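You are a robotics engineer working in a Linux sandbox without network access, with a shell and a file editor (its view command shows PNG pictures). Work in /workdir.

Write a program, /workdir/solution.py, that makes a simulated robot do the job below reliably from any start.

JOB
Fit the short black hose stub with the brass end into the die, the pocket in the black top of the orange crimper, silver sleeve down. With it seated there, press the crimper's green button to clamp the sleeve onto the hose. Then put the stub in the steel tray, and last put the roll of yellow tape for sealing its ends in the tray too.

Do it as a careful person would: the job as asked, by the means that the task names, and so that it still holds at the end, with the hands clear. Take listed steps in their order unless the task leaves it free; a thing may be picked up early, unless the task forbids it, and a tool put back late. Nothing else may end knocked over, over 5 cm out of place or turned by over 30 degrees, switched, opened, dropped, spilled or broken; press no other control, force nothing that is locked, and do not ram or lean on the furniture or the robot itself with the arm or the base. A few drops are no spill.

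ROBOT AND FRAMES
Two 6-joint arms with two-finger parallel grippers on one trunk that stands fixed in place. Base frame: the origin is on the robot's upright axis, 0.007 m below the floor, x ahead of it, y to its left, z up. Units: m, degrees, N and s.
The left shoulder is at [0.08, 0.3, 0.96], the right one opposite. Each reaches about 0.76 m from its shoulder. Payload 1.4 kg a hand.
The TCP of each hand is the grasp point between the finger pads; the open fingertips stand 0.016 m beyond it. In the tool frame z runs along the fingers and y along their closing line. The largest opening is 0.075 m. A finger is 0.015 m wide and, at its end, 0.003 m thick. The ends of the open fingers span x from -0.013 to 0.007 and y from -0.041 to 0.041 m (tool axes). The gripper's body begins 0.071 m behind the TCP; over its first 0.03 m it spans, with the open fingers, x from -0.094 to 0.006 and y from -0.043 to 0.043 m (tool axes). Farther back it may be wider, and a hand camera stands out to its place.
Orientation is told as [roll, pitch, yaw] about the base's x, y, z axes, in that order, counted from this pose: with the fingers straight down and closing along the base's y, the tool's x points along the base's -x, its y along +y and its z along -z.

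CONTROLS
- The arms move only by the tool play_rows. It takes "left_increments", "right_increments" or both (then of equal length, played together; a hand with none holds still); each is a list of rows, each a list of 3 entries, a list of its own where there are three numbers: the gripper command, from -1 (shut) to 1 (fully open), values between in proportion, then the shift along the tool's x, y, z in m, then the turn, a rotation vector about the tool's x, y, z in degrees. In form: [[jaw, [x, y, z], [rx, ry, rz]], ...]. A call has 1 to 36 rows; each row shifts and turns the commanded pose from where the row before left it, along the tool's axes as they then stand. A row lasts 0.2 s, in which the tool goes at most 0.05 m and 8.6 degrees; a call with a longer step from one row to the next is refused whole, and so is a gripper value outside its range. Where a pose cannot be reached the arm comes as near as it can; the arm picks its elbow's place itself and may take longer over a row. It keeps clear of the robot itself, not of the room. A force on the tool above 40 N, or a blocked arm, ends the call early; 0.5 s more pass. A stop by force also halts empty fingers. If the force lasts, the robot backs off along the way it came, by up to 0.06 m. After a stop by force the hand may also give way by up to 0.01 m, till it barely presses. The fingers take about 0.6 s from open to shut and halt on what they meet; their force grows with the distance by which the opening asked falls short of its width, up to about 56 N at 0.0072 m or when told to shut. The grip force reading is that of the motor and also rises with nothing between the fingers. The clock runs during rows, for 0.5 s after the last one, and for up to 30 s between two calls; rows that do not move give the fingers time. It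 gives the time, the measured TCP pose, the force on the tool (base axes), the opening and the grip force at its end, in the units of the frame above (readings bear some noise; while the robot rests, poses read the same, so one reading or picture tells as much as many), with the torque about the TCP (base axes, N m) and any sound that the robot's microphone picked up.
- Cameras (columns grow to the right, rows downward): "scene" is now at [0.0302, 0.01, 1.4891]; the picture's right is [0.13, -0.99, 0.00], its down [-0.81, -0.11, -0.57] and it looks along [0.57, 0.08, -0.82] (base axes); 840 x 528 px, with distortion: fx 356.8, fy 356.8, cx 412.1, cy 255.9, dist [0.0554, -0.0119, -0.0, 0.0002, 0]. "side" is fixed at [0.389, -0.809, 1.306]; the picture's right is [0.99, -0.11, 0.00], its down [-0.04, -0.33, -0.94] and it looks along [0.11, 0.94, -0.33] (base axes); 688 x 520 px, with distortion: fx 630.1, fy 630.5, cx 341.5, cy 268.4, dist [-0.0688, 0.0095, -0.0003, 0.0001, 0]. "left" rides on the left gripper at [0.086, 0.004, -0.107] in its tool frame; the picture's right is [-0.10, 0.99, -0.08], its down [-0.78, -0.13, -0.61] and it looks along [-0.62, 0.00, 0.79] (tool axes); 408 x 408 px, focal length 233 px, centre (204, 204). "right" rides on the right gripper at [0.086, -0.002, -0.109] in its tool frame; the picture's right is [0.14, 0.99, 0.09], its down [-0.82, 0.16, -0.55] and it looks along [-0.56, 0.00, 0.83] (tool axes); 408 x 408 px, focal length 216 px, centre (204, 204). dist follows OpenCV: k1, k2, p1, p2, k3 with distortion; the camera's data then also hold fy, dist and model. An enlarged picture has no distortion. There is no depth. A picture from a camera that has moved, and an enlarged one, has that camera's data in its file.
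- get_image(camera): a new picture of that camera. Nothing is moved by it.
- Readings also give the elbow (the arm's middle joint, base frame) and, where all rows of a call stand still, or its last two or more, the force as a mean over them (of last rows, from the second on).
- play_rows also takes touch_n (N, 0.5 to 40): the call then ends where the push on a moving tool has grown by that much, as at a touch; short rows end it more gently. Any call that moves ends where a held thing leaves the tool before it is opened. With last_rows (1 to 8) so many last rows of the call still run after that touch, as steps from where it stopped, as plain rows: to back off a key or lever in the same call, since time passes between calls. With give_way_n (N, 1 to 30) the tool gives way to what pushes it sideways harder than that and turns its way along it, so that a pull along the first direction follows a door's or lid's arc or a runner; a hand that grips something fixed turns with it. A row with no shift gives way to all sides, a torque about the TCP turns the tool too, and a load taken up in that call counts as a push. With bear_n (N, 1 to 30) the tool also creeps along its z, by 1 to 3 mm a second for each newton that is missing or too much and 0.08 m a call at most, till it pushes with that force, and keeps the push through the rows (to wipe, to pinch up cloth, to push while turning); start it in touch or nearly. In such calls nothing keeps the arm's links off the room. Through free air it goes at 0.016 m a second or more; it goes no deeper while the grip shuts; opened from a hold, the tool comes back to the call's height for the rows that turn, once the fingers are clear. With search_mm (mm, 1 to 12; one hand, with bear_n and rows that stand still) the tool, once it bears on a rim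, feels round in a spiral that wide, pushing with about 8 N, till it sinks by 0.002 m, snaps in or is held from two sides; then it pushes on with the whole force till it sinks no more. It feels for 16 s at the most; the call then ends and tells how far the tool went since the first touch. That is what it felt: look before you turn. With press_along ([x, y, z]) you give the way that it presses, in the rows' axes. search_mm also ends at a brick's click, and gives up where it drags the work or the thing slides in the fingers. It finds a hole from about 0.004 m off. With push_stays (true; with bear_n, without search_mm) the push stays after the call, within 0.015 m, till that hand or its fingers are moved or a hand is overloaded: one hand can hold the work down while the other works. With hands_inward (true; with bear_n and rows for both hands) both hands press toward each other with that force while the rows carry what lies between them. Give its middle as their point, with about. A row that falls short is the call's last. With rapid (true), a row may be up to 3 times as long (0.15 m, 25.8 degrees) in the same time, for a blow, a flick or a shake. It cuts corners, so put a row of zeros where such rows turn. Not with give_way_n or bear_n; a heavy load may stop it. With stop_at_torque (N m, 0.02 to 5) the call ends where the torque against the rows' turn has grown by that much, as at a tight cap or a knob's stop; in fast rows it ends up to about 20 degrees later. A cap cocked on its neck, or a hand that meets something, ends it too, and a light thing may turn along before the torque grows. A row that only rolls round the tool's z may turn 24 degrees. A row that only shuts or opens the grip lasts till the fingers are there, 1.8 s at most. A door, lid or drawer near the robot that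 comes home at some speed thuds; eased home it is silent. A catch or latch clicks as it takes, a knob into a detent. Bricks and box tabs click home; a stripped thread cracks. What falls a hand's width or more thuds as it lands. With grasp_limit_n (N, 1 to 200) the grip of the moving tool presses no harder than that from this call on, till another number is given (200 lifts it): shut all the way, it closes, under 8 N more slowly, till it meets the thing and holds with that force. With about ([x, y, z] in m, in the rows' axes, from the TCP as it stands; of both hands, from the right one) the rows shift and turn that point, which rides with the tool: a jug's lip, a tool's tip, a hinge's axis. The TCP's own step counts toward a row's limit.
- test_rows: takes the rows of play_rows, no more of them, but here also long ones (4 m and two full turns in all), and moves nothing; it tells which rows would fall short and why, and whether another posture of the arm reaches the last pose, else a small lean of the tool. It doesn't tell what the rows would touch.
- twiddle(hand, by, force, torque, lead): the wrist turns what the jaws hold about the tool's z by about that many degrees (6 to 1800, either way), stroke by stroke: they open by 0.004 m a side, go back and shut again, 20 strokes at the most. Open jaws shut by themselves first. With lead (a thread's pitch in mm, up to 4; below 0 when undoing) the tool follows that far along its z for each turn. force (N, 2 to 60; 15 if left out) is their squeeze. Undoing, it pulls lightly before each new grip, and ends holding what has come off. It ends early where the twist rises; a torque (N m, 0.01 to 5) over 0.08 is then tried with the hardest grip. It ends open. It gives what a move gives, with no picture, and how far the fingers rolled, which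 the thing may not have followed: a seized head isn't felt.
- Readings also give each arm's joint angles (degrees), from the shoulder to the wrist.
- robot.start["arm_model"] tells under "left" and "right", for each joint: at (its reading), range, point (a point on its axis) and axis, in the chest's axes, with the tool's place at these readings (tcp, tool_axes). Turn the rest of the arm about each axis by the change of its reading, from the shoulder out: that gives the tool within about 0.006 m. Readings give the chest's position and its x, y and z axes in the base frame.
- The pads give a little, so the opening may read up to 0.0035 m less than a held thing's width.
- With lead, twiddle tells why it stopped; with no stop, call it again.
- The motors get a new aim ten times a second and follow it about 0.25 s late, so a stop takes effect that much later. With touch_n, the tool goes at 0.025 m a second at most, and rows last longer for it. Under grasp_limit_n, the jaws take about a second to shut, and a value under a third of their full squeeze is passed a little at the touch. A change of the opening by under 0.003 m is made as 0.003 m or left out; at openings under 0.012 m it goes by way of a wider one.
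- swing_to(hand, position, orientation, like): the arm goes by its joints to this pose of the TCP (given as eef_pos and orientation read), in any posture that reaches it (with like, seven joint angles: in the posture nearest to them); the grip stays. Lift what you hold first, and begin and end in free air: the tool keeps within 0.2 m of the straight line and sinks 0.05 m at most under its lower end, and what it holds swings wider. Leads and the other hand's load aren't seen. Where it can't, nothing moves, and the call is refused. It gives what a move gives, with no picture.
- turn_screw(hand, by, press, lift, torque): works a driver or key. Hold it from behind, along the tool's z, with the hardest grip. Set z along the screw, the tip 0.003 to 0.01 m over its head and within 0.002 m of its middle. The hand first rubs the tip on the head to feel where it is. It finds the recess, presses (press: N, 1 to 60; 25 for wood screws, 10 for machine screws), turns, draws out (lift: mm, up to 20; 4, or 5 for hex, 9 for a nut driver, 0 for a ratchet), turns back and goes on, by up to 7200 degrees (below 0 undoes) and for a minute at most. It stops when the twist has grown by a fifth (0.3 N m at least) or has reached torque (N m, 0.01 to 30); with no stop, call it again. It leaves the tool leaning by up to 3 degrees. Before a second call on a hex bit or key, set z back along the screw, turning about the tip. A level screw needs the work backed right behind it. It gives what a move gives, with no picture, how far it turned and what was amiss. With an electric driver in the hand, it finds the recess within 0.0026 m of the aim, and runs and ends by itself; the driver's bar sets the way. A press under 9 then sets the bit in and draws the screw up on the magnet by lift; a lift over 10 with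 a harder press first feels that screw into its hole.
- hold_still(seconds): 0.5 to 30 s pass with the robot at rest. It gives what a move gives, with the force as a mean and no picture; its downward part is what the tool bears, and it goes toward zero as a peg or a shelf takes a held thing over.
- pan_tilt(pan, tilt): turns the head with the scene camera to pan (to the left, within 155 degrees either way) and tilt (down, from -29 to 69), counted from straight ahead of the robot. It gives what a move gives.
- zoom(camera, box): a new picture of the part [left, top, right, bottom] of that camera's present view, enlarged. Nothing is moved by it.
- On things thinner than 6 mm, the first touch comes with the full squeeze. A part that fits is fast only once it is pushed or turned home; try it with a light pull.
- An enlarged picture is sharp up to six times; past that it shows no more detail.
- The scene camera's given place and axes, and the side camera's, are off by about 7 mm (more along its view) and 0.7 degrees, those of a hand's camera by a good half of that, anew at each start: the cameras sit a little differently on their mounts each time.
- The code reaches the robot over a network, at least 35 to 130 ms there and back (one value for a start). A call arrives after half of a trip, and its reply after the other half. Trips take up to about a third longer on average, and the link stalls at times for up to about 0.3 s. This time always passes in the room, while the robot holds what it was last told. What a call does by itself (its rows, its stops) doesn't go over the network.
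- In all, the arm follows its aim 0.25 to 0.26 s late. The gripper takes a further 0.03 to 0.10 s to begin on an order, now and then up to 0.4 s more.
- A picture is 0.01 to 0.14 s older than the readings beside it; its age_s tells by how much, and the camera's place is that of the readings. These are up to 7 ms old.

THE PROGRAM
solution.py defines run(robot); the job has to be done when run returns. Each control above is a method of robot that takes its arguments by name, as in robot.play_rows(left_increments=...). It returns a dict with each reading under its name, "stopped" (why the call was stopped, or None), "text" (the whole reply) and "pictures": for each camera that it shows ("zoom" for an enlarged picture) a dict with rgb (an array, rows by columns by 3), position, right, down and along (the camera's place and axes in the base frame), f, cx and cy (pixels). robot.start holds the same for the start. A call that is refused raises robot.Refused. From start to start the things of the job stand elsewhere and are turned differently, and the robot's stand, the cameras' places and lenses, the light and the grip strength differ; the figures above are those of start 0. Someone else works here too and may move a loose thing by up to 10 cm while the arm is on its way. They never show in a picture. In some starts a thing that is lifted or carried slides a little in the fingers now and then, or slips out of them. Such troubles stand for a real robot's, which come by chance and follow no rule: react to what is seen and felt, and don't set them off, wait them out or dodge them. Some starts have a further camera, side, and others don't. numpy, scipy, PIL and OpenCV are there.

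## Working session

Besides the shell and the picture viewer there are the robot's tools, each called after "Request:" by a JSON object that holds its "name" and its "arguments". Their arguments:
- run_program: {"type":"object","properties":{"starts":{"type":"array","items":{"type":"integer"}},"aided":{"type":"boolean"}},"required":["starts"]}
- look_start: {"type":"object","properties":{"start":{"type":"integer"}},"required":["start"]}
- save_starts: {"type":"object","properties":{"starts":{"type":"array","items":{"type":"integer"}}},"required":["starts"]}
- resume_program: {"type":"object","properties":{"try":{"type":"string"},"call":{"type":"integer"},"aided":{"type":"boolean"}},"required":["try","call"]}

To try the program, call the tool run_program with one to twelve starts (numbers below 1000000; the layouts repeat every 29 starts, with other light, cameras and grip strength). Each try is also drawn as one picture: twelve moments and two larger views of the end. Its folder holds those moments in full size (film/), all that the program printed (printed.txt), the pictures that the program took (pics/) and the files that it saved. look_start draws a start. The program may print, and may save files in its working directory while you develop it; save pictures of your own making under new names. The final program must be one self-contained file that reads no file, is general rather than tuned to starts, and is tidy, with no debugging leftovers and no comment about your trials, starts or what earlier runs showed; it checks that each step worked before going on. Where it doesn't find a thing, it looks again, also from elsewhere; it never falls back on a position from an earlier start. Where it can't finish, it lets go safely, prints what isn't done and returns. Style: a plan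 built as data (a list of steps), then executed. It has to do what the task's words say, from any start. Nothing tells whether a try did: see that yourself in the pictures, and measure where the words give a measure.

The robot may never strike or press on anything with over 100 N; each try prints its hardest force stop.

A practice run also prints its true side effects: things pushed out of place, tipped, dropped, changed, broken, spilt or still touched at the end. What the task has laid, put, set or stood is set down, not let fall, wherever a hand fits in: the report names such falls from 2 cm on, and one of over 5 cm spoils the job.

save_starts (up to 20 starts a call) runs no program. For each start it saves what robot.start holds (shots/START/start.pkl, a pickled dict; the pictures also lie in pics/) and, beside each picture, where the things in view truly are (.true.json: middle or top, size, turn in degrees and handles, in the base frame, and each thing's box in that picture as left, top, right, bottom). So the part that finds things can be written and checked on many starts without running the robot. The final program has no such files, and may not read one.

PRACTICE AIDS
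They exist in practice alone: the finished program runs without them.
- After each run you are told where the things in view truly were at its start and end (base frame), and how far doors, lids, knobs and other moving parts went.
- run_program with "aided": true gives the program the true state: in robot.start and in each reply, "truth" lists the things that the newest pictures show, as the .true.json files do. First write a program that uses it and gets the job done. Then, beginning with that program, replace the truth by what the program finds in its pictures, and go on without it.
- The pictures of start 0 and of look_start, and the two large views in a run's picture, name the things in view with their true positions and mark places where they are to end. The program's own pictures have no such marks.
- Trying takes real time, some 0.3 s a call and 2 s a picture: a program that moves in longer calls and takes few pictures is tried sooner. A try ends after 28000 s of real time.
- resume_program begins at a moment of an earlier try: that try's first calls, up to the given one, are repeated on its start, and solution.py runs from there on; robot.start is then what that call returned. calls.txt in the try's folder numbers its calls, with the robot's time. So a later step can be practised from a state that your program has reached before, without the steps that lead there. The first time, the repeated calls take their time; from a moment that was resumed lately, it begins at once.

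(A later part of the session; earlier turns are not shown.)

```bash
cd /workdir && cat src/b_view.py src/c_crimper.py src/d_stub.py
```

```text
# ------------------------------------------------------------------ pictures

TONE_FLOOR = 40.0


class View:
    """An undistorted picture with the pose of its camera."""

    def __init__(self, picture):
        self.f = float(picture["f"])
        self.centre = np.array([picture["cx"], picture["cy"]], float) - 0.5
        rgb = np.ascontiguousarray(picture["rgb"], np.uint8)
        if "dist" in picture:
            ideal = np.array([[self.f, 0, self.centre[0]], [0, self.f, self.centre[1]], [0, 0, 1]])
            lens = ideal.copy()
            lens[1, 1] = picture.get("fy", self.f)
            rgb = cv2.undistort(rgb, lens, np.array(picture["dist"], float), None, ideal)
        self.rgb = rgb.astype(np.float32)
        self.size = np.array(rgb.shape[1::-1])
        u, _, vt = np.linalg.svd(np.column_stack([picture[k] for k in ("right", "down", "along")]))
        self.given = Pose(picture["position"], u @ vt)
        self.pose = self.given
        self.softened = {}
        self.hidden = None

    def hide(self, points):
        """Leave out the part of the picture that a body with these corners covers."""
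        if self.hidden is None:
            self.hidden = np.zeros(self.rgb.shape[:2], np.float32)
        cv2.fillConvexPoly(self.hidden, cv2.convexHull(np.int32(self.pixels(points))), 1.0)

    def depth(self, points):
        return self.pose.into(points)[..., 2]

    def pixels(self, points, pose=None):
        q = (pose or self.pose).into(points)
        return self.centre + self.f * q[..., :2] / np.maximum(q[..., 2:], 1e-3)

    def rays(self, pixels):
        xy = (np.asarray(pixels, float) - self.centre) / self.f
        return unit(np.concatenate([xy, np.ones_like(xy[..., :1])], -1)) @ self.pose.R.T

    def at_height(self, pixels, z):
        rays = self.rays(pixels)
        return self.pose.p + rays * (z - self.pose.p[2]) / np.minimum(rays[..., 2:], -1e-3)

    def inside(self, pixels, margin=2):
        return np.all((pixels >= margin) & (pixels <= self.size - 1 - margin), -1)

    def tones(self, pixels, softness):
        """Logarithmic colours at pixels, blurred by about softness pixels."""
        level = int(np.clip(round(2 * np.log2(softness)), -1, 6))
        if level not in self.softened:
            self.softened[level] = np.log(blur(self.rgb, 2 ** (level / 2)) + TONE_FLOOR)
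        return sample(self.softened[level], pixels)

    def contrast(self, points, outward, width):
        """Strength (0 to 1) of the edge at points, and whether it is lighter outward."""
        scale = self.f / max(np.median(self.depth(points.reshape(-1, 3)[::17])), 0.03)
        pixels = self.pixels(points)
        reach = max(width * scale, 1.2)
        step = unit(self.pixels(points + 1e-4 * outward) - pixels) * reach
        change = self.tones(pixels + step, reach / 2.5) - self.tones(pixels - step, reach / 2.5)
        size = np.maximum(norm(change) - 0.03, 0)
        strength, lighter = size / (size + 0.3) * self.inside(pixels), change.sum(-1) > 0
        if self.hidden is None:
            return strength, lighter
        hidden = sample(self.hidden, pixels) > 0.5
        return np.where(hidden, 0.4, strength), lighter | hidden

    def colours(self, points):
        return np.exp(self.tones(self.pixels(points), 1.0)) - TONE_FLOOR

    def grid(self, step):
        return np.stack(np.meshgrid(*(np.arange(0.0, n, step) for n in self.size)), -1)


def sample(image, pixels):
    """Bilinear values of a picture at pixels (..., 2)."""
    points = np.asarray(pixels, np.float32).reshape(-1, 2)
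    padded = np.pad(points, ((0, -len(points) % 1024), (0, 0))).reshape(-1, 1024, 2)
    values = cv2.remap(image, padded, None, cv2.INTER_LINEAR, borderMode=cv2.BORDER_REPLICATE)
    values = values.reshape((-1,) + image.shape[2:])[:len(points)]
    return values.reshape(np.shape(pixels)[:-1] + image.shape[2:])


def blur(image, sigma):
    return cv2.GaussianBlur(image, (0, 0), sigma)


def peaks(response):
    """Sub-sample place (from the middle) and height of each row's maximum."""
    rows = np.arange(len(response))
    best = np.clip(response.argmax(1), 1, response.shape[1] - 2)
    a, b, c = (response[rows, best + k] for k in (-1, 0, 1))
    fine = np.clip(0.5 * (a - c) / np.minimum(a - 2 * b + c, -1e-9), -1, 1)
    return best + fine - (response.shape[1] - 1) / 2, b


def falling_edges(image, pixels, normals, reach):
    """Offset and strength of the steepest fall of a picture along each normal."""
    steps = np.arange(-reach - 1, reach + 2.0)
    profile = sample(image, pixels[:, None] + normals[:, None] * steps[:, None])
    return peaks((profile[:, :-2] - profile[:, 2:]) * (1 - 0.3 * (steps[1:-1] / reach) ** 2))


def robust_fit(misses, start, spread, scale):
    """Parameters that make the misses small, outliers aside, under a prior round zero."""
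    x, spread = np.array(start, float), np.asarray(spread, float)
    for _ in range(6):
        miss = misses(x)
        slope = np.column_stack([misses(x + d) - miss for d in np.diag(spread * 1e-3)]) / 1e-3
        weight = 1 / (scale ** 2 + miss ** 2) * min(1.0, 40 / len(miss))
        normal = slope.T @ (slope * weight[:, None]) + np.eye(len(x))
        x = x - spread * np.linalg.solve(normal, slope.T @ (weight * miss) + x / spread)
    return x


def search(score, spread, coarse, fine, count=2000, pull=0.004):
    """Parameters near zero with the best score(candidates, edge width), and that score."""
    dice = np.random.default_rng(1)
    tries = dice.normal(size=(count, len(spread))) * dice.uniform(0.3, 1.6, (count, 1))
    for width in np.r_[np.geomspace(coarse, fine, 10), [fine] * 5]:
        value = score(tries * spread, width)
        order = np.argsort(pull * (tries ** 2).sum(1) - value)[:24]
        best = tries[order]
        a, b, c = best[dice.integers(len(best), size=(3, 300))]
        jitter = dice.normal(size=a.shape) * dice.uniform(0, 0.4, (len(a), 1)) * width / coarse
        tries = np.vstack([best, a + dice.uniform(0, 1, (len(a), 1)) * (b - c) + jitter])
    return best[0] * spread, value[order[0]]


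def blobs(mask, least):
    """Pixel lists of a mask's connected parts, the largest first."""
    count, labels, stats, _ = cv2.connectedComponentsWithStats(mask.astype(np.uint8))
    order = sorted(range(1, count), key=lambda i: -stats[i, cv2.CC_STAT_AREA])
    return [np.argwhere(labels == i)[:, ::-1].astype(float)
            for i in order[:30] if stats[i, cv2.CC_STAT_AREA] >= least]


# ------------------------------------------------------------------- crimper
# Its frame: origin on the bench under the die, x into its front face, z up.

DIE_FLOOR = 0.060
DIE_RIM = 0.095
BUTTON_FACE = np.array([-0.105, -0.100, 0.036])


class Solid:
    """A convex part of the crimper."""

    def __init__(self, corners, orange):
        self.corners, self.orange = np.array(corners), orange
        self.faces = np.unique(ConvexHull(self.corners).equations.round(7), axis=0)

    def hit(self, eye, rays):
        """Distance along each ray to the part, infinite where it misses."""
        rate = rays @ self.faces[:, :3].T + 1e-12
        cut = -(self.faces[:, :3] @ eye + self.faces[:, 3]) / rate
        near = np.where(rate < 0, cut, 0).max(-1)
        return np.where(near < np.where(rate > 0, cut, np.inf).min(-1), near, np.inf)


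def box(low, high, bevel):
    middle, half = (np.array(high) + low) / 2, (np.array(high) - low) / 2
    return [middle + np.array(signs) * (half - bevel * (1 - keep))
            for signs in itertools.product((-1, 1), repeat=3) for keep in np.eye(3)]


def drum(ends, height, radius):
    angles = np.linspace(0, 2 * np.pi, 24, endpoint=False)
    return [[radius * np.cos(a), y, height + radius * np.sin(a)] for a in angles for y in ends]


LABEL = Solid(box([-0.091, -0.0095, 0.020], [-0.090, 0.1495, 0.047], 0.0), False)
CRIMPER = [
    Solid(box([-0.0905, -0.190, 0.008], [0.0885, 0.190, 0.060], 0.004), True),
    Solid(box([-0.0455, -0.191, 0.058], [0.0455, -0.0865, 0.080], 0.002), True),
    Solid(drum([-0.1905, -0.086], 0.100, 0.040), True),
    Solid(box([-0.050, -0.0855, 0.060], [0.050, 0.1195, 0.094], 0.002), False),
    LABEL,
]


def first_hit(eye, rays):
    """Index of the crimper part that each ray meets (-1: none), and its distance."""
    hits = np.array([part.hit(eye, rays) for part in CRIMPER])
    return np.where(np.isfinite(hits.min(0)), hits.argmin(0), -1), hits.min(0)


def parts_at(view, crimper, pixels):
    return first_hit(crimper.into(view.pose.p), view.rays(pixels) @ crimper.R)[0]


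def is_orange(parts):
    return np.array([part.orange for part in CRIMPER] + [False])[parts]


def orange_of(view):
    """How much each pixel is the crimper's paint, from 0 to 1."""
    r, g, b = cv2.split(blur(view.rgb, 0.8))
    chroma = np.clip(np.minimum(r - b, 2.2 * (r - g)), 0, None)
    paint = (chroma > 0.6 * r) & (chroma > 50)
    level = np.percentile(chroma[paint], 60) if paint.sum() > 50 else 150.0
    return np.clip((chroma / level - 0.25) / 0.55, 0, 1).astype(np.float32)


def crimper_outline(view, crimper):
    """Points on the visible borders of the paint, with picture normals that leave it."""
    points, normals, owners = [], [], []
    for index, part in enumerate(CRIMPER):
        corners = crimper.out(part.corners)
        corners = corners[view.depth(corners) > 0.01]
        if len(corners) < 4:
            continue
        ring = corners[cv2.convexHull(view.pixels(corners).astype(np.float32), returnPoints=False)[:, 0]]
        for a, b in zip(ring, np.roll(ring, -1, 0)):
            count = int(norm(b - a) / 0.005)
            along = unit(view.pixels(b) - view.pixels(a))
            points += [a + (b - a) * (k + 0.5) / count for k in range(count)]
            normals += [[along[1], -along[0]]] * count
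            owners += [index] * count
    points, normals = np.reshape(points, (-1, 3)), np.reshape(normals, (-1, 2))
    pixels = view.pixels(points)
    inner, outer = (parts_at(view, crimper, pixels + side * normals) for side in (-1.0, 2.5))
    keep = (inner == owners) & (is_orange(inner) != is_orange(outer)) & view.inside(pixels, 4)
    return points[keep], (normals * np.where(is_orange(inner), 1, -1)[:, None])[keep]


def align_to_crimper(view, crimper, shift=0.012, angle=4.0):
    """Correct view.pose by the crimper's outline; gives the share of the outline that fits."""
    orange, start = orange_of(view), view.pose
    step = int(view.size[0] // 100)
    drawn = is_orange(parts_at(view, crimper, view.grid(step))).astype(np.float32)
    if drawn.sum() < 50:
        return 0.0
    pad = int(view.f * np.radians(2.2 * angle) / step) + 2
    seen = np.pad(orange[::step, ::step] - 0.4, pad)
    best = cv2.minMaxLoc(cv2.matchTemplate(seen, drawn - 0.7 * blur(drawn, 3), cv2.TM_CCORR))[3]
    middle = view.grid(step)[drawn > 0].mean(0)
    swing = np.cross(view.rays(middle + (np.array(best) - pad) * step), view.rays(middle))

    def moved(x):
        return Pose(start.p + x[:3], turn(x[3:]) @ start.R)

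    x = np.r_[0, 0, 0, np.degrees(swing)]
    for reach in (24, 16, 10, 6, 4, 3):
        view.pose = moved(x)
        points, normals = crimper_outline(view, crimper)
        if len(points) < 40:
            break
        pixels = view.pixels(points)
        offset, strength = falling_edges(orange, pixels, normals, reach)
        found = strength > 0.15
        if found.sum() < 30:
            break
        goal = pixels + normals * offset[:, None]

        def misses(x):
            return ((view.pixels(points, moved(x)) - goal) * normals).sum(1)[found]

        x = robust_fit(misses, x, [shift] * 3 + [angle] * 3, reach / 6)
    else:
        view.pose = moved(x)
        return (np.abs(misses(x)) < 1.3).sum() / len(points)
    view.pose = start
    return 0.0


def guess_crimper(view, bench):
    """Rough pose of the crimper from its green button and the paint round it, or None."""
    orange = orange_of(view)
    r, g, b = cv2.split(blur(view.rgb, 0.8))
    best, best_score = None, 0.3
    for blob in blobs(g - np.maximum(r, b) > 0.25 * g + 6, 8):
        middle = blob.mean(0)
        ring = middle + 0.028 * view.f * np.array([[-1, 0], [1, 0], [-0.7, -0.7], [0, -1], [0.7, -0.7]])
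        if sample(orange, ring).mean() < 0.4:
            continue
        face = view.at_height(middle, bench + BUTTON_FACE[2])
        for yaw in range(-40, 41, 4):
            pose = Pose(face - rot("z", yaw) @ BUTTON_FACE, rot("z", yaw))
            points, normals = crimper_outline(view, pose)
            if len(points) < 100:
                continue
            pixels = view.pixels(points)
            score = (sample(orange, pixels - 4 * normals) - sample(orange, pixels + 4 * normals)).mean()
            if score > best_score:
                best, best_score = pose, score
    return best


def jaw_travel(before, after, crimper):
    """How far the jaw has gone toward the die between two pictures."""
    cell, span = 0.0005, 70
    track = crimper.out([[[x, y, DIE_RIM - 0.002] for x in (-0.008, -0.006, 0.006, 0.008)]
                         for y in np.arange(-0.064, -0.01, cell)])
    old, new = (view.tones(view.pixels(track), 1.5).mean((1, 2)) for view in (before, after))
    return cell * np.argmin([np.abs(new[k:k + span] - old[:span]).sum() for k in range(len(new) - span)])


# ----------------------------------------------------------------- hose stub
# Its frame: origin at the sleeve's end, z toward the brass end.

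STUB_LENGTH = 0.150
STUB_RADIUS = 0.012
COLLAR_END = 0.0055
SLEEVE_END, SLEEVE_RADIUS, CRIMPED_RADIUS = 0.036, 0.0116, 0.0099
BRASS_START, BRASS_RADIUS = 0.1275, 0.0112
HOSE_MIDDLE, HOSE_RADIUS = 0.082, 0.0085
END_ON = 0.45    # sine of the angle to the line of sight under which a picture tells little


def along_stub(stub, distance):
    return stub.p + np.multiply.outer(distance, stub.R[:, 2])


def lean_of(stub):
    return np.degrees(np.arccos(np.clip(stub.R[2, 2], -1, 1)))


def brassiness(rgb):
    r, g, b = np.moveaxis(rgb, -1, 0)
    hue = (g - b) / np.maximum(r - b, 1)
    return np.clip(((r - b) / (r + 10) - 0.25) / 0.3, 0, 1) * np.clip((hue - 0.2) / 0.15, 0, 1)


def blackness(rgb):
    high, low = rgb.max(-1), rgb.min(-1)
    return np.clip((130 - high) / 60, 0, 1) * np.clip((45 - (high - low)) / 20, 0, 1)


class StubsInView:
    """What a picture shows where stubs with these feet and axes would be; width is that of the edges sought."""

    def __init__(self, view, feet, axes, width):
        eye = view.pose.p - feet
        self.view, self.width = view, width
        self.eye_level = (eye * axes).sum(1)
        near = eye - axes * self.eye_level[:, None]
        self.broadside = norm(near) / norm(eye - axes * HOSE_MIDDLE)
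        self.feet, self.axes, self.near = feet[:, None], axes[:, None], unit(near)[:, None]
        self.side = np.cross(self.axes, self.near)

    def surface(self, level, toward, aside):
        return self.feet + self.axes * level[..., None] + self.near * toward[..., None] + self.side * aside[..., None]

    def edges(self, points, outward, lighter_outward):
        strength, lighter = self.view.contrast(points, outward, self.width)
        return (strength * np.where(lighter, 1, 0.4) if lighter_outward else strength).mean(1)

    def flanks(self, start, end, radius, count, dark=False):
        level, sign = np.repeat(np.linspace(start, end, count), 2), np.tile([-1.0, 1.0], count)
        return self.edges(self.surface(level, 0 * sign, radius * sign), self.side * sign[:, None], dark)

    def rim(self, level, from_above, from_below, light_side=0):
        radius = np.where(self.eye_level > level, from_above, from_below)[:, None]
        angle = np.radians([-35, -12, 12, 35])
        points = self.surface(np.full(4, level), radius * np.cos(angle), radius * np.sin(angle))
        return self.edges(points, self.axes * (light_side or 1), light_side != 0)

    def face(self, start, end, radius, count):
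        level, angle = np.repeat(np.linspace(start, end, count), 2), np.tile([-0.6, 0.6], count)
        return self.view.colours(self.surface(level, radius * np.cos(angle), radius * np.sin(angle)))

    def sleeve_flanks(self, radius):
        return self.flanks(COLLAR_END + 0.003, SLEEVE_END - 0.003, radius, 4)


def stub_score(view, feet, axes, width, bare):
    """How well stubs with these feet and axes match a picture, from 0 to 1; bare: nothing covers the hose."""
    stubs = StubsInView(view, feet, axes, width)
    edges = (0.29 * stubs.flanks(SLEEVE_END + 0.008, BRASS_START - 0.008, HOSE_RADIUS, 10, dark=True)
             + 0.10 * stubs.flanks(BRASS_START + 0.004, STUB_LENGTH - 0.004, BRASS_RADIUS, 3)
             + 0.11 * stubs.sleeve_flanks(STUB.sleeve_radius)
             + 0.04 * stubs.flanks(0.0015, COLLAR_END - 0.0015, STUB_RADIUS, 2)
             + 0.14 * stubs.rim(BRASS_START, BRASS_RADIUS, BRASS_RADIUS, light_side=1)
             + 0.08 * stubs.rim(STUB_LENGTH, -BRASS_RADIUS, BRASS_RADIUS)
             + 0.19 * stubs.rim(SLEEVE_END, HOSE_RADIUS, CRIMPED_RADIUS, light_side=-1)
             + 0.05 * stubs.rim(0.0, SLEEVE_RADIUS, -SLEEVE_RADIUS))
    nut = stubs.face(BRASS_START + 0.004, STUB_LENGTH - 0.004, BRASS_RADIUS, 3)
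    hose = stubs.face(SLEEVE_END + 0.005 + width, BRASS_START - 0.005 - width, HOSE_RADIUS, 8)
    sleeve = stubs.face(0.018, SLEEVE_END - 0.004, CRIMPED_RADIUS, 2)
    brass = np.maximum(brassiness(nut), np.clip((nut[..., 1] - 225) / 30, 0, 0.8)).mean(1)
    uneven = np.clip(np.log(hose.max(-1) + TONE_FLOOR).reshape(-1, 8, 2).std(1).mean(1) - 0.04, 0, 0.2) * bare
    not_silver = np.maximum(brassiness(sleeve), blackness(1.2 * sleeve)).mean(1) * (axes[:, 2] < 0.7)
    colouring = (0.4 + 0.6 * blackness(hose).mean(1)) * (1 - 1.3 * uneven) * (1 - 0.3 * not_silver ** 2)
    return (0.85 * edges + 0.15 * brass) * colouring * np.minimum(stubs.broadside / END_ON, 1)


def fit_stub(views, guess, shift, lean, bare=False):
    """The stub's pose near a guess (shift: along base x, y, z), and its score in each view."""
    middle = along_stub(guess, STUB_LENGTH / 2)

    def place(x):
        axes = unit(guess.R[:, 2] + np.radians(x[:, 3:]) @ guess.R[:, :2].T)
        return middle + x[:, :3] - axes * STUB_LENGTH / 2, axes

    def score(x, width):
        return sum(stub_score(view, *place(x), width, bare) for view in views)

    best, _ = search(score, np.r_[shift * np.ones(3), lean, lean], 0.004, 0.0006)
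    feet, axes = place(best[None])
    stub = Pose(feet[0], turn_between(guess.R[:, 2], axes[0]) @ guess.R)
    return stub, [stub_score(view, feet, axes, 0.001, bare)[0] for view in views]


def likely_hose(view, crimper, before):
    """Pixels on the bench that are black, and part of a streak or new since an earlier picture."""
    bench = crimper.p[2]
    breadth = 2 * HOSE_RADIUS * view.f / view.depth(view.at_height(view.size / 2, bench))
    tone = np.log(blur(view.rgb, 1.0).max(-1) + TONE_FLOOR)
    disc = cv2.getStructuringElement(cv2.MORPH_ELLIPSE, (2 * int(breadth) + 1,) * 2)
    streaks = np.minimum(cv2.morphologyEx(tone, cv2.MORPH_BLACKHAT, disc), 0.3)
    change = norm(view.tones(view.grid(1), 1.0) - before.tones(before.pixels(view.at_height(view.grid(1), bench)), 1.0))
    interest = blur((streaks + 3 * blur(np.minimum(change, 0.3), breadth)) * blackness(view.rgb), breadth / 4)
    pixels = view.grid(breadth / 2.5).reshape(-1, 2)
    x, y, _ = crimper.into(view.at_height(pixels, bench + 0.05)).T
    pixels = pixels[(np.abs(x + 0.1) < 0.3) & (np.abs(y - 0.1) < 0.55)]
    return pixels[np.argsort(-sample(interest, pixels))[:300]]


def stub_likenesses(view, crimper, before):
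    """Poses of the stub that match one picture, the best first; their depth is still open."""
    pixels = likely_hose(view, crimper, before)
    ways = [rot("z", 137.5 * k) @ [np.sqrt(1 - z * z), 0, z] for k, z in enumerate(np.linspace(1, -0.4, 350))]
    feet = [view.at_height(pixels, crimper.p[2] + 0.015 + HOSE_MIDDLE * abs(way[2])) - HOSE_MIDDLE * way for way in ways]
    axes = [np.tile(way, (len(pixels), 1)) for way in ways]
    scores = np.concatenate([stub_score(view, *stubs, 0.005, bare=True) for stubs in zip(feet, axes)])
    feet, axes = np.vstack(feet), np.vstack(axes)
    ends = view.pixels(np.stack([feet, feet + axes * STUB_LENGTH], 1))
    hoses = view.pixels(feet[:, None] + axes[:, None] * (HOSE_MIDDLE + np.array([[-0.025], [0.025]])))
    scores[np.isfinite(LABEL.hit(crimper.into(view.pose.p), view.rays(hoses) @ crimper.R)).all(1)] = 0
    guesses = []
    for _ in range(10):
        best = scores.argmax()
        guesses.append(axis_pose(feet[best], axes[best]))
        scores[norm(ends - ends[best]).max(1) < 0.025 * view.f] = 0
    fits = sorted((fit_stub([view], guess, 0.01, 12.0, bare=True) for guess in guesses), key=lambda fit: -fit[1][0])
    return [stub for stub, (score,) in fits[:3] if score > max(0.35, fits[0][1][0] - 0.08)]


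def find_stub(views, likeness, bench):
    """A likeness from the first view at the depth and slant that all views bear out best, and its scores."""
    offset = along_stub(likeness, HOSE_MIDDLE) - views[0].pose.p
    across = unit(np.cross(np.cross(offset, likeness.R[:, 2]), offset))
    height, slant, shift = (grid.reshape(-1, 1) for grid in np.meshgrid(
        np.arange(0.005, 0.17, 0.004), np.radians(np.arange(-65, 66, 5)), np.linspace(-0.012, 0.012, 7)))
    axes = across * np.cos(slant) + unit(offset) * np.sin(slant)
    feet = views[0].pose.p + offset * (bench + height - views[0].pose.p[2]) / offset[2] - axes * (HOSE_MIDDLE + shift)
    scores = sum(stub_score(view, feet, axes, 0.004, bare=True) for view in views)
    fits = [fit_stub(views, axis_pose(feet[k], axes[k]), 0.006, 6.0, bare=True) for k in np.argsort(-scores)[:9:4]]
    return max(fits, key=lambda fit: sum(fit[1]))
```

```bash
cd /workdir && cat src/e_things.py src/f_arm.py src/ff_kinds.py
```

```text
# ----------------------------------------------------- tray, tape and holder
# Their frames: origin in the middle of the underside, z up.

TRAY_HALF = np.array([0.120, 0.080])
TRAY_RIM = 0.035
TRAY_FLOOR = 0.003
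TAPE_RADIUS, TAPE_BORE, TAPE_HEIGHT = 0.033, 0.019, 0.019
CUP_PLACES = (-0.032, 0.032)
HOLDER_BOXES = [([-0.035, -0.08, 0], [0.035, 0.08, 0.005]),
                *(([-0.02, y - 0.02, 0], [0.02, y + 0.02, 0.036]) for y in CUP_PLACES)]


def square(middle, half):
    return middle + half * np.array([[-1, -1, 0], [1, -1, 0], [1, 1, 0], [-1, 1, 0]])


def find_tray(view, middle, span):
    """The tray's pose within span of a point on the bench, by its straight edges, and its score."""
    cell = 0.002
    half = int((span + norm(TRAY_HALF)) / cell)
    tone = np.log(blur(view.rgb, 0.7).mean(-1) + TONE_FLOOR)
    best, best_score = None, 0.0
    for yaw in range(0, 90, 2):
        frame = Pose(middle, rot("z", yaw))
        edges = np.zeros((2, 2 * half + 1, 2 * half + 1), np.float32)
        for height, weight, slack in ((TRAY_RIM, 0.65, 3), (TRAY_FLOOR, 0.35, 5)):
            corners = view.pixels(frame.out(square(UP * height, half * cell)))
            cells = square(np.full(3, half), half)[:, 1::-1]
            warp = cv2.getPerspectiveTransform(np.float32(corners), np.float32(cells))
            plan = cv2.warpPerspective(tone, warp, edges.shape[1:], borderMode=cv2.BORDER_REPLICATE)
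            for axis in (0, 1):
                slope = np.abs(ndimage.uniform_filter1d(np.gradient(plan, axis=axis), 15, 1 - axis))
                slope = np.maximum(slope - 0.006, 0)
                edges[axis] += weight * ndimage.uniform_filter1d(slope / (slope + 0.03), slack, axis)
        for quarter, size in ((0, TRAY_HALF), (90, TRAY_HALF[::-1])):
            reach = ((size - 0.001) / cell).astype(int)
            score = 1.0
            for axis in (0, 1):
                side = ndimage.uniform_filter1d(edges[axis], 2 * reach[1 - axis] - 9, 1 - axis) + 0.05
                score = score * np.roll(side, reach[axis], axis) * np.roll(side, -reach[axis], axis)
            border = half - int(span / cell)
            score = score[border:-border, border:-border]
            if score.max() > best_score:
                place = (np.array(np.unravel_index(score.argmax(), score.shape)) + border - half) * cell
                best, best_score = frame @ Pose([*place, 0], rot("z", quarter)), score.max()
    return best, best_score ** 0.25 - 0.05


def rim_shades(view, tray):
    """Shades across the tray's rim, at places along its short sides and along its long ones."""
    along, across = np.meshgrid(np.linspace(-0.9, 0.9, 16), np.linspace(-0.014, 0.014, 15), indexing="ij")
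    (x, y), z = TRAY_HALF, np.full_like(along, TRAY_RIM)
    sides = [[np.stack([sign * x + across, along * y, z], -1) for sign in (-1, 1)],
             [np.stack([along * x, sign * y + across, z], -1) for sign in (-1, 1)]]
    shades = view.tones(view.pixels(tray.out(sides)), 0.8).mean(-1)
    return shades - shades.mean(-1, keepdims=True)


def tray_has_stayed(before, after, tray):
    """Whether parts of a short and of a long side look the same in two pictures."""
    old, new = rim_shades(before, tray), rim_shades(after, tray)
    return (norm(new - old) < 0.35 * norm(old)).mean((1, 2)).min() > 0.12


def yellowness(rgb):
    r, g, b = np.moveaxis(rgb, -1, 0)
    return (np.clip((np.minimum(r, g) - b - 20) / 60, 0, 1)
            * np.clip((g / (r + 1) - 0.55) / 0.1, 0, 1) * np.clip((1.25 - g / (r + 1)) / 0.1, 0, 1))


def tape_score(view, bases, axes, width):
    """How well rolls with these bases and axes match a picture, from 0 to 1."""
    eye = view.pose.p - bases
    near = unit(eye - axes * (eye * axes).sum(1)[:, None])[:, None]
    bases, axes = bases[:, None], axes[:, None]
    angles = np.radians(np.arange(7.5, 360, 15))[:, None]
    outward = near * np.cos(angles) + np.cross(axes, near) * np.sin(angles)
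    reach = max(width * view.f / max(np.median(view.depth(bases)), 0.03), 1.2)

    def border(points, leaving):
        pixels = view.pixels(points)
        step = unit(view.pixels(points + 1e-4 * leaving) - pixels) * reach
        inner, outer = (np.exp(view.tones(pixels + way * step, reach / 2.5)) - TONE_FLOOR for way in (-1, 1))
        chroma = [rgb[..., 1] - rgb[..., 2] for rgb in (inner, outer)]
        fall = np.clip(1 - chroma[1] / np.maximum(chroma[0], 1), 0, 1)
        return (yellowness(inner) * fall * view.inside(pixels)).mean(1)

    outline = bases + outward * TAPE_RADIUS + axes * TAPE_HEIGHT * (np.cos(angles) < 0)
    return 0.6 * border(outline, outward) + 0.4 * border(bases + outward * TAPE_BORE + axes * TAPE_HEIGHT, -outward)


def fit_tape(views, guess, shift, lean):
    """The roll's pose near a guess (shift: along base x, y, z), and its score in each view."""
    def place(x):
        return guess.p + x[:, :3], unit(guess.R[:, 2] + np.radians(x[:, 3:]) @ guess.R[:, :2].T)

    def score(x, width):
        return sum(tape_score(view, *place(x), width) for view in views)

    best, _ = search(score, np.r_[shift * np.ones(3), lean, lean], 0.005, 0.0006, count=800)
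    bases, axes = place(best[None])
    tape = Pose(bases[0], turn_between(guess.R[:, 2], axes[0]) @ guess.R)
    return tape, [tape_score(view, bases, axes, 0.002)[0] for view in views]


def find_tape(view, bench):
    """The best match of the roll among the yellow patches of a picture, and its score."""
    best, best_score = None, 0.0
    for blob in blobs(yellowness(blur(view.rgb, 0.8)) > 0.7, 30):
        middle = view.at_height(blob.mean(0), bench + 0.7 * TAPE_HEIGHT)
        area = len(blob) * (view.depth(middle) / view.f) ** 2
        if 0.0005 < area < 0.008 and norm(flat(middle)) < 1.1:
            guess = Pose([middle[0], middle[1], bench], np.eye(3))
            tape, (score,) = fit_tape([view], guess, [0.01, 0.01, 0.0005], 1.0)
            if score > best_score:
                best, best_score = tape, score
    return best, best_score


def find_holder(view, crimper, stub):
    """The pose of the brazen holder in one of whose cups the stub stands."""
    places = [Pose([*stub.p[:2], crimper.p[2]], crimper.R).shifted(y * crimper.R[:, 1]) for y in CUP_PLACES]
    return max(places, key=lambda place: (view.colours(place.out(lattice(*HOLDER_BOXES[0]))) @ [1, 0, -1]).mean())


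def find_drill_press(view, crimper):
    """Lowest and highest corner (crimper's frame) of the space over the drill press's teal base, or None."""
    r, g, b = cv2.split(blur(view.rgb, 1.5))
    places = crimper.into(view.at_height(view.grid(1), crimper.p[2] + 0.02))
    teal = (g - r > 0.15 * g + 2) & (b - r > 0.05 * b) & (b < 1.4 * g) & (np.abs(places[..., 0]) < 0.28)
    for blob in blobs(teal, 0.002 * view.f ** 2)[:1]:
        low, high = np.percentile(sample(places.astype(np.float32), blob), [0.5, 99.5], 0)
        return np.r_[low[:2], 0.0], np.r_[high[:2], 0.15]
    return None


# ---------------------------------------------------------------- kinematics

UPPER_ARM = 0.264
FOREARM = np.array([0.245, 0.0, 0.060])
SHOULDER_LINK = np.array([0.020, 0.0, 0.0])
WRIST_LINK = np.array([0.074, 0.0, 0.0])
TOOL_LINK = np.array([0.044, 0.0, 0.1663])
JOINT_LOW = np.array([-140, -80, 17, -86, -86, -115])
JOINT_HIGH = np.array([140, 112, 166, 86, 86, 115])
FULL_OPENING = 0.075
FINGERTIP = 0.016
FINGER_BACK = np.array([-0.845, 0.0, 0.535])    # normal of a finger's slanting edge
FINGER_OUTLINE = np.array([
    [-0.0295, 0.0002, -0.020], [-0.0226, 0.0002, -0.008], [-0.0143, 0.0002, 0.004],
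    [-0.0046, 0.0002, 0.014], [0.007, 0.0002, 0.014], [0.007, 0.0026, 0.014],
    [0.007, 0.0058, -0.004], [0.007, 0.0078, -0.014], [0.007, 0.0146, -0.030]])


def forward(q):
    """Tool pose for six joint angles, from the arm's upright axis at shoulder height."""
    R = rot("z", q[0])
    p = R @ SHOULDER_LINK
    for angle, link in ((q[1], UP * UPPER_ARM), (q[2] - 90, FOREARM), (q[3], WRIST_LINK)):
        R = R @ rot("y", angle)
        p = p + R @ link
    R = R @ rot("z", q[4]) @ rot("x", q[5]) @ rot("y", 90)
    return Pose(p + R @ TOOL_LINK, R)


def inverse(pose):
    """Joint angles for a tool pose, and the reach that is left (below 0: too far)."""
    wrist = pose.out(-TOOL_LINK)
    swing = bearing(wrist)
    wrist, fingers = rot("z", -swing) @ wrist, rot("z", -swing) @ pose.R[:, 2]
    dip = np.degrees(np.arctan2(-fingers[2], fingers[0]))
    aside = np.degrees(np.arcsin(np.clip(fingers[1], -1, 1)))
    out, _, up = wrist - rot("y", dip) @ WRIST_LINK - SHOULDER_LINK
    span, lower = np.hypot(out, up), norm(FOREARM)
    bend = np.arccos(np.clip((span ** 2 - UPPER_ARM ** 2 - lower ** 2) / (2 * UPPER_ARM * lower), -1, 0.995))
    lift = np.degrees(np.arctan2(out, up) - np.arctan2(lower * np.sin(bend), UPPER_ARM + lower * np.cos(bend)))
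    elbow = np.degrees(bend + np.arctan2(FOREARM[2], FOREARM[0]))
    rest = (rot("z", swing) @ rot("y", dip) @ rot("z", aside)).T @ pose.R @ rot("y", -90)
    roll = np.degrees(np.arctan2(rest[2, 1], rest[1, 1]))
    return np.array([swing, lift, elbow, dip - lift - elbow + 90, aside, roll]), UPPER_ARM + lower - span


def levers(q):
    """Level distance to the tool from each joint that lifts it."""
    spans = np.array([UPPER_ARM, 0.252, 0.24]) * np.sin(np.radians(np.cumsum(q[1:4]) - [0, 14, 0]))
    return np.r_[0, np.cumsum(spans[::-1])[::-1], 0, 0]


def fit_mount(view, opening):
    """A hand camera's true pose in the tool frame (given as view.pose), from the open fingers."""
    corners = FINGER_OUTLINE + [0, opening / 2, 0]
    points, ways = [], []
    for side in (1, -1):
        for a, b in zip(corners * [1, side, 1], corners[1:] * [1, side, 1]):
            count = 2 + int(norm(b - a) / 0.004)
            points += [a + (b - a) * (k + 0.5) / count for k in range(count)]
            ways += [(b - a) * side] * count
    points = np.array(points)
    outward = unit(np.cross(ways, points - view.pose.p))

    def score(x, width):
        strength, lighter = view.contrast(points - (x @ view.pose.R.T)[:, None], outward, width)
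        return (strength * np.where(lighter, 1, -0.3)).mean(1)

    shift, value = search(score, np.array([0.0035, 0.0035, 0.005]), 0.002, 0.0004, pull=0.001)
    return view.pose.shifted(view.pose.R @ shift), value


# ------------------------------------------------------ things that are carried

def tube(radius, length, around, along):
    return np.array([rot("z", angle) @ [radius, 0, level]
                     for angle in np.arange(around) * 360 / around for level in np.linspace(0, length, along)])


class Stub:
    """The hose stub, as the hands deal with it."""

    name = "stub"
    shape = tube(STUB_RADIUS, STUB_LENGTH, 8, 13)
    fit, match = staticmethod(fit_stub), 0.42
    opening, width, force = 0.036, 0.019, 200
    gripped = 0.011, 0.0208    # what the opening reads in a proper grip
    near = 0.006               # distance from the grasp at which the hand's camera last corrects it
    weight = 1.0               # as a multiple of the weight that SAG holds for
    roll = 45                  # how far it may be rolled aside as it is set down
    resting_height = 0.052     # its top stays under this height where it lies flat
    sleeve_radius = SLEEVE_RADIUS

    @staticmethod
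    def shows_in(view, pose):
        return norm(flat(unit(pose.into(view.pose.p) - UP * HOSE_MIDDLE))) > END_ON

    @staticmethod
    def resting_axes(load):
        """Axes in the tool frame that are level (x, y) and upright (z) where the held thing lies flat."""
        along = load.R[:, 2]
        across = unit(np.cross(along, UP))
        return np.column_stack([along, across, np.cross(along, across)])


class Tape:
    """The roll of tape, in the same terms."""

    name = "roll"
    shape = tube(TAPE_RADIUS, TAPE_HEIGHT, 20, 2)
    fit, match = staticmethod(fit_tape), 0.4
    opening, width, force = FULL_OPENING, 0.063, 25
    gripped = 0.055, 0.071
    near = 0.028
    weight = 0.2
    roll = 10
    resting_height = 0.038

    @staticmethod
    def shows_in(view, pose):
        return pose.into(view.pose.p)[2] > TAPE_HEIGHT

    @staticmethod
    def resting_axes(load):
        return load.R


STUB, TAPE = Stub(), Tape()
```

```bash
cd /workdir && cat src/g_robot.py src/gg_room.py; sed -n 420,435p src/h_job.py
```

```text
# --------------------------------------------------------------------- robot

# How far each joint trails its command: by friction (fixed, and per lever) and under the stub's weight (per lever).
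FRICTION = np.array([[0.18, -0.3, 0.08, 0.12, 0.33, 0.26], [0, 1.8, 0.9, 2.0, 0, 0]])
SAG = np.array([0, 0.86, 0.95, 5.4, 0, 0])
ERROR_SPREAD = np.array([0.7, 0.8, 0.8, 3.5, 2.5, 3.5, 0.03, 0.03, 0.03, 0.3, 0.3, 0.3])


class Link:
    """The robot's controls, with its newest readings."""

    def __init__(self, robot):
        self.robot, self.state = robot, robot.start

    def call(self, control, **arguments):
        try:
            reply = getattr(self.robot, control)(**arguments)
        except self.robot.Refused as refusal:
            raise Trouble(f"{control} was refused: {refusal}") from None
        if "left_eef_pos" in reply:
            self.state = reply
        return reply

    def picture(self, camera, whole, points, margin):
        """A new picture; given points, enlarged round them as they lie in the view whole."""
        if points is None:
            return View(self.call("get_image", camera=camera)["pictures"][camera])
        pixels = np.clip(whole.pixels(np.reshape(points, (-1, 3))), 0, whole.size)
        low, high = pixels.min(0), pixels.max(0)
        size = whole.size * np.clip(((high - low + 2 * margin * whole.f) / whole.size).max(), 1 / 6, 1)
        corner = np.clip((low + high - size) / 2, 0, whole.size - size)
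        part = [int(v) for v in np.r_[corner, corner + size]]
        return View(self.call("zoom", camera=camera, box=part)["pictures"]["zoom"])


class Head:
    """The scene camera, with the correction of its mount."""

    def __init__(self, link):
        self.link = link
        self.correction = Pose(np.zeros(3), np.eye(3))
        self.whole = View(link.robot.start["pictures"]["scene"])
        self.aim = None

    def turn_to(self, pan, tilt):
        self.aim = pan, tilt
        self.link.call("pan_tilt", pan=pan, tilt=tilt)
        self.link.call("hold_still", seconds=0.5)
        return self.look()

    def look(self, points=None, margin=0.03):
        self.whole.pose = self.whole.given @ self.correction
        view = self.link.picture("scene", self.whole, points, margin)
        view.pose = view.given @ self.correction
        if points is None:
            self.whole = view
        return view


class Arm:
    """One arm and its camera. Poses are true ones; self.error links them to the readings."""

    def __init__(self, link, hand):
        start = link.robot.start
        self.link, self.hand = link, hand
        self.base = flat(start["arm_model"][hand]["point"][0]) + start["chest position"]
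        self.side = np.sign(self.base[1])
        self.error = np.zeros(12)    # joint offsets, shift of the base, turn of the camera
        self.command = self.reading()
        self.aim = self.joints()
        self.bias, self.heading = np.zeros(6), np.zeros(6)
        self.jaw = 1.0
        self.whole = View(start["pictures"][hand])
        self.mount = self.given_mount = self.reading().inverse() @ self.whole.given
        self.sightings = []
        self.offset_at_die = np.zeros(3)     # how far beyond the die the hand has to aim
        self.kind, self.load = None, None    # what is held, and its pose in the tool frame

    def reading(self):
        angles = Rotation.from_euler("xyz", self.link.state[f"{self.hand}_orientation"], degrees=True)
        return Pose(self.link.state[f"{self.hand}_eef_pos"], angles.as_matrix() @ FINGERS_DOWN)

    def opening(self):
        return self.link.state[f"{self.hand}_gripper_width"]

    def holds(self):
        """Whether the hand still has its load; one that has lost it forgets it."""
        if self.opening() < 0.009:
            self.load = None
        return self.load is not None

    def joints(self, reading=None):
        return inverse((reading or self.reading()).shifted(-self.base))[0]

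    def pose_at(self, joints, error=None):
        error = self.error if error is None else error
        return forward(joints + error[:6]).shifted(self.base + error[6:9])

    def camera_at(self, joints, error):
        return self.pose_at(joints, error) @ Pose(np.zeros(3), turn(error[9:])) @ self.mount

    def pose(self):
        return self.pose_at(self.joints())

    def solve(self, pose):
        joints, reach = inverse(pose.shifted(-self.base - self.error[6:9]))
        return joints - self.error[:6], reach

    def spare_reach(self, pose):
        """About how far a pose lies within the arm's reach and its joints' ranges."""
        joints, reach = self.solve(pose)
        return min(reach, 0.003 * min(np.delete(joints - JOINT_LOW, 2).min(), (JOINT_HIGH - joints).min()))

    def nearest(self, pose):
        return self.pose_at(np.clip(self.solve(pose)[0], JOINT_LOW, JOINT_HIGH))

    def aimed(self):
        return self.pose_at(self.aim)

    def facing(self, point):
        return bearing(point - self.base - self.error[6:9])

    def look(self, points=None, margin=0.12):
        self.whole.pose = self.camera_at(self.joints(), self.error)
        view = self.link.picture(self.hand, self.whole, points, margin)
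        view.joints = self.joints(view.given @ self.given_mount.inverse())
        view.pose = self.camera_at(view.joints, self.error)
        return view

    def learn(self, view, spot):
        """Refit the errors of the readings, given a view whose pose is true round spot."""
        self.sightings.append((view.joints, view.pose, spot))
        rest = self.joints(Pose(self.base + [0.28, 0, -0.06], FINGERS_DOWN))

        def misses(error):
            parts = [error / ERROR_SPREAD, (self.pose_at(rest, error).p - self.pose_at(rest, 0 * error).p) / 0.007]
            for joints, true, point in self.sightings:
                camera = self.camera_at(joints, error)
                parts += [(camera.into(point) - true.into(point)) / 0.0015, turn_vector(camera.R @ true.R.T) / 0.4]
            return np.concatenate(parts)

        self.error = least_squares(misses, self.error, x_scale=ERROR_SPREAD, loss="soft_l1", f_scale=2.5).x

    def send(self, poses, **options):
        """Play commanded poses as rows; False where the robot stopped or fell short."""
        rows, ends = [], []
        for start, end in zip([self.command] + poses, poses):
            twist = turn_vector(start.R.T @ end.R)
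            count = 1 + int(max(norm(end.p - start.p) / 0.049, norm(twist) / 8.5))
            for k in range(count):
                shift = (end.p - start.p) / count
                rows.append([self.jaw, (shift @ start.R @ turn(twist * k / count)).tolist(), (twist / count).tolist()])
                ends.append(Pose(start.p + shift * (k + 1), start.R @ turn(twist * (k + 1) / count)))
        for k in range(0, len(rows), 36):
            reply = self.link.call("play_rows", **{f"{self.hand}_increments": rows[k:k + 36]}, **options)
            self.command = ends[k:k + 36][-1]
            if "left the tool" in (reply["stopped"] or ""):
                self.load = None
            if reply["stopped"] or "out of reach" in reply["text"]:
                self.command = self.reading()
                self.stay()
                if not reply["stopped"]:    # only a stop makes the measured pose the commanded one
                    place, angles, joints = (reply[f"{self.hand}_{k}"] for k in ("eef_pos", "orientation", "joint angles"))
                    self.link.call("swing_to", hand=self.hand, position=place, orientation=angles, like=joints)
                return False
        return True

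    def stay(self):
        """Take the place that the arm has got to as its aim."""
        self.aim, self.bias, self.heading = self.joints(), np.zeros(6), np.zeros(6)

    def follow(self, path, **options):
        """Pass through true poses, leading each joint by its friction and its sag."""
        poses, weight = [], self.kind.weight if self.holds() else 0.0
        for pose in path:
            joints = np.clip(self.solve(pose)[0], JOINT_LOW, JOINT_HIGH)
            self.heading = np.clip(self.heading + (joints - self.aim) / 0.15, -1, 1)
            self.bias *= np.exp(-np.abs(joints - self.aim) / 4)
            self.aim, lever = joints, levers(joints)
            lead = self.bias + self.heading * np.maximum(FRICTION[0] + FRICTION[1] * lever, 0.18) - weight * SAG * lever
            led = np.clip(joints + lead, JOINT_LOW - 1, JOINT_HIGH + 1)
            poses.append(forward(np.maximum(led, [-180, -180, 19, -180, -180, -180])).shifted(self.base))
        return self.send(poses + poses[-1:], **options)

    def slide(self, goal, step=0.02, **options):
        """Go in a straight line."""
        start = self.aimed()
        twist = turn_vector(start.R.T @ goal.R)
        count = 1 + int(max(norm(goal.p - start.p) / step, norm(twist) / 6))
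        return self.follow([Pose(start.p + (goal.p - start.p) * t, start.R @ turn(twist * t))
                            for t in np.arange(1, count + 1) / count], **options)

    def arc(self, start, goal):
        """Poses along an eased arc round the arm's upright axis."""
        def terms(pose):
            q = self.solve(pose)[0] + self.error[:6]
            out = pose.p - self.base
            return np.array([bearing(out), norm(out[:2]), out[2], q[0], q[1] + q[2] + q[3], q[4], q[5]])

        a, b = terms(start), terms(goal)
        count = 2 + int(max(norm(goal.p - start.p) / 0.035, np.abs(b - a)[3:].sum() / 9,
                            norm(turn_vector(start.R.T @ goal.R)) / 6))
        path = []
        for t in np.arange(1, count + 1) / count:
            way, out, up, swing, dip, aside, roll = a + (b - a) * (t - 0.05 * np.sin(2 * np.pi * t))
            path.append(Pose(self.base + rot("z", way) @ [out, 0, up], forward([swing, 0, 0, dip, aside, roll]).R))
        return path

    def travel(self, *goals):
        """Go through free air by way of these poses."""
        stations = [self.aimed(), *goals]
        if not self.follow([pose for a, b in zip(stations, goals) for pose in self.arc(a, b)]):
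            raise Trouble(f"the {self.hand} arm was stopped on its way")

    def settle(self, tolerance=0.0015, rounds=4):
        """Work off what the soft joints still lack to the pose that was aimed at."""
        goal = self.aimed()
        for _ in range(rounds):
            now = self.pose()
            if norm(goal.p - now.p) < tolerance and norm(turn_vector(goal.R @ now.R.T)) < 600 * tolerance:
                break
            miss = self.aim - self.joints()
            if self.aim[2] < 32:    # nearly stretched: the elbow hardly moves the hand
                miss += np.array([0, 0.49, -1, 0.51, 0, 0]) * (miss[2] - np.clip(miss[2], -0.7, 0.7))
            self.bias = np.clip(self.bias + np.where(self.heading * miss > 0, 0.8, 0.3) * miss, -2, 2)
            self.heading = np.where(np.abs(miss) > 0.1, np.sign(miss), self.heading)
            self.follow([goal])

    def go(self, goal, step=0.02, tolerance=0.0015):
        if not self.slide(goal, step):
            raise Trouble(f"the {self.hand} arm was stopped on its way")
        self.settle(tolerance)

    def grip(self, opening, force=200):
        """Set the fingers and wait till they rest; gives their opening."""
        self.jaw = float(np.clip(2 * opening / FULL_OPENING - 1, -1, 1))
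        for k in range(4):
            before = self.opening()
            self.send([self.command], grasp_limit_n=force)
            if abs(self.opening() - opening) < 0.001 or (k and abs(self.opening() - before) < 0.0007):
                break
        return self.opening()


# ------------------------------------------------------------- keeping clear

def lattice(low, high, step=0.015):
    """Points on the faces of a box."""
    ticks = [np.linspace(a, b, 2 + int((b - a) / step)) for a, b in zip(low, high)]
    points = np.stack(np.meshgrid(*ticks), -1).reshape(-1, 3)
    return np.unique(points[((points == low) | (points == high)).any(1)], axis=0)


TIP_SHAPE = np.vstack([lattice([-0.007, 0, 0.016], [0.007, 0.003, 0.016]),
                       lattice([-0.016, 0, 0.002], [0.007, 0.005, 0.002])])
FINGER_SHAPE = np.vstack([lattice([back, 0, z], [0.007, thick, z]) for z, back, thick in
                          ((-0.014, -0.027, 0.008), (-0.03, -0.036, 0.015),
                           (-0.047, -0.048, 0.022), (-0.065, -0.06, 0.028))])
BODY_SHAPE = np.vstack([lattice([-0.094, -0.045, -0.101], [0.006, 0.045, -0.071], 0.02),
                        lattice([-0.079, -0.035, -0.2], [-0.009, 0.035, -0.125], 0.04)])
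CAMERA_SHAPE = lattice([0.076, -0.018, -0.138], [0.114, 0.018, -0.098], 0.02)


def both_fingers(finger, opening):
    finger = finger + [0, opening / 2, 0]
    return np.vstack([finger, finger * [1, -1, 1]])


def fingertips(opening):
    return both_fingers(TIP_SHAPE, opening)


def hand_shapes(opening, load=None):
    """Points in the tool frame for each part of a hand and for its load, with the room that each should have."""
    shapes = [(fingertips(opening), 0.008), (both_fingers(FINGER_SHAPE, opening), 0.014),
              (BODY_SHAPE, 0.02), (CAMERA_SHAPE, 0.024)]
    return shapes if load is None else [*shapes, (load, 0.014)]


def hide_hand(view, arm):
    for points, _ in hand_shapes(arm.opening())[1:]:
        view.hide(arm.pose().out(points))


class Room:
    """The bench and boxes (frame, lowest corner, highest corner) round the things on it."""

    def __init__(self, bench, boxes):
        self.bench = bench
        self.axes = np.array([frame.R for frame, _, _ in boxes])
        self.middles = np.array([[frame.out(np.add(low, high) / 2)] for frame, low, high in boxes])
        self.halves = np.array([[np.subtract(high, low) / 2] for _, low, high in boxes])

    def gaps(self, points):
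        """Distance of each box from the nearest of these points (below 0: inside it)."""
        over = np.abs((points - self.middles) @ self.axes) - self.halves
        return (norm(np.maximum(over, 0)) + np.minimum(over.max(-1), 0)).min(1)

    def leeway(self, shapes, pose):
        """Each gap round a hand, as a share of the room that it should have."""
        shares = [self.gaps(pose.out(points)) / room for points, room in shapes]
        shares += [[(pose.out(points)[:, 2].min() - self.bench) / room] for points, room in shapes[1:4]]
        return np.concatenate(shares)


Choice = collections.namedtuple("Choice", "pose cost")


def choose_pose(arm, room, shapes, option, bounds, least_leeway=0.0):
    """The best pose from option(*values), or None if none will do, with its cost.

    An option gives the pose, any poses that have to follow from it, and its drawback.
    """
    def cost(values):
        *poses, drawback = option(*values)
        reaches = np.array([arm.spare_reach(pose) for pose in poses])
        if reaches.min() < -0.02:
            return 500 - 100 * reaches.min()
        shares = np.concatenate([reaches / 0.012, *(room.leeway(shapes, pose) for pose in poses)])
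        lack = np.maximum(1 - shares, 0)
        return drawback + (lack ** 2 + 4 * np.minimum(lack, 1) ** 4 + 20 * np.maximum(lack - 1, 0)).sum()

    best = Choice(None, np.inf)
    for seed in range(3):
        found = differential_evolution(cost, bounds, seed=seed, popsize=25, maxiter=30 + 10 * seed,
                                       tol=0, atol=0.01, polish=False)
        pose = option(*found.x)[0]
        if found.fun < best.cost and arm.spare_reach(pose) > -0.001 and room.leeway(shapes, pose).min() > least_leeway:
            best = Choice(pose, found.fun)
        if best.cost < 1:
            break
    return best


def move(arm, room, goal):
    """Go to a pose by the lowest way that keeps the hand and its load well clear of things."""
    start = arm.aimed()
    shapes = hand_shapes(arm.opening(), arm.load.out(arm.kind.shape) if arm.holds() else None)
    best, best_leeway = None, -np.inf
    for height in room.bench + np.array([0.0, 0.12, 0.16, 0.2, 0.24, 0.28, 0.33]):
        stations = [start, *(pose.shifted(UP * (height - pose.p[2]))
                             for pose in (start, goal) if pose.p[2] < height), goal]
        path = [arm.nearest(pose) for a, b in zip(stations, stations[1:]) for pose in arm.arc(a, b)]
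        leeway = min(room.leeway(shapes, pose).min()
                     - 2 * min(norm(pose.p - start.p), norm(pose.p - goal.p), 0.08) / 0.08 for pose in path)
        if leeway > best_leeway + 0.05:
            best, best_leeway = stations, leeway
        if leeway > 0:
            break
    arm.travel(*best[1:])
    strip = job.crimper @ Pose([-0.185, 0.13, 0], np.eye(3))
    return plan_place(job, arm, kind, load, strip, np.array([0.09, 0.37]),
                      lambda pose: drawback(pose) + 2 * in_tray(job, kind, pose))


def lay_on_bench(job, arm, drawback=lambda pose: 0.0):
    place = hover_over(job, arm, functools.partial(plan_bench_place, drawback=drawback))
    if place is None:
        raise Trouble("no free place on the bench is in reach")
    set_down(job, arm, place)


def in_tray(job, kind, pose):
    places = job.tray.into(pose.out(kind.shape))
    return np.all(np.abs(places[:, :2]) < TRAY_HALF + 0.005) and places[:, 2].mean() < TRAY_RIM
```

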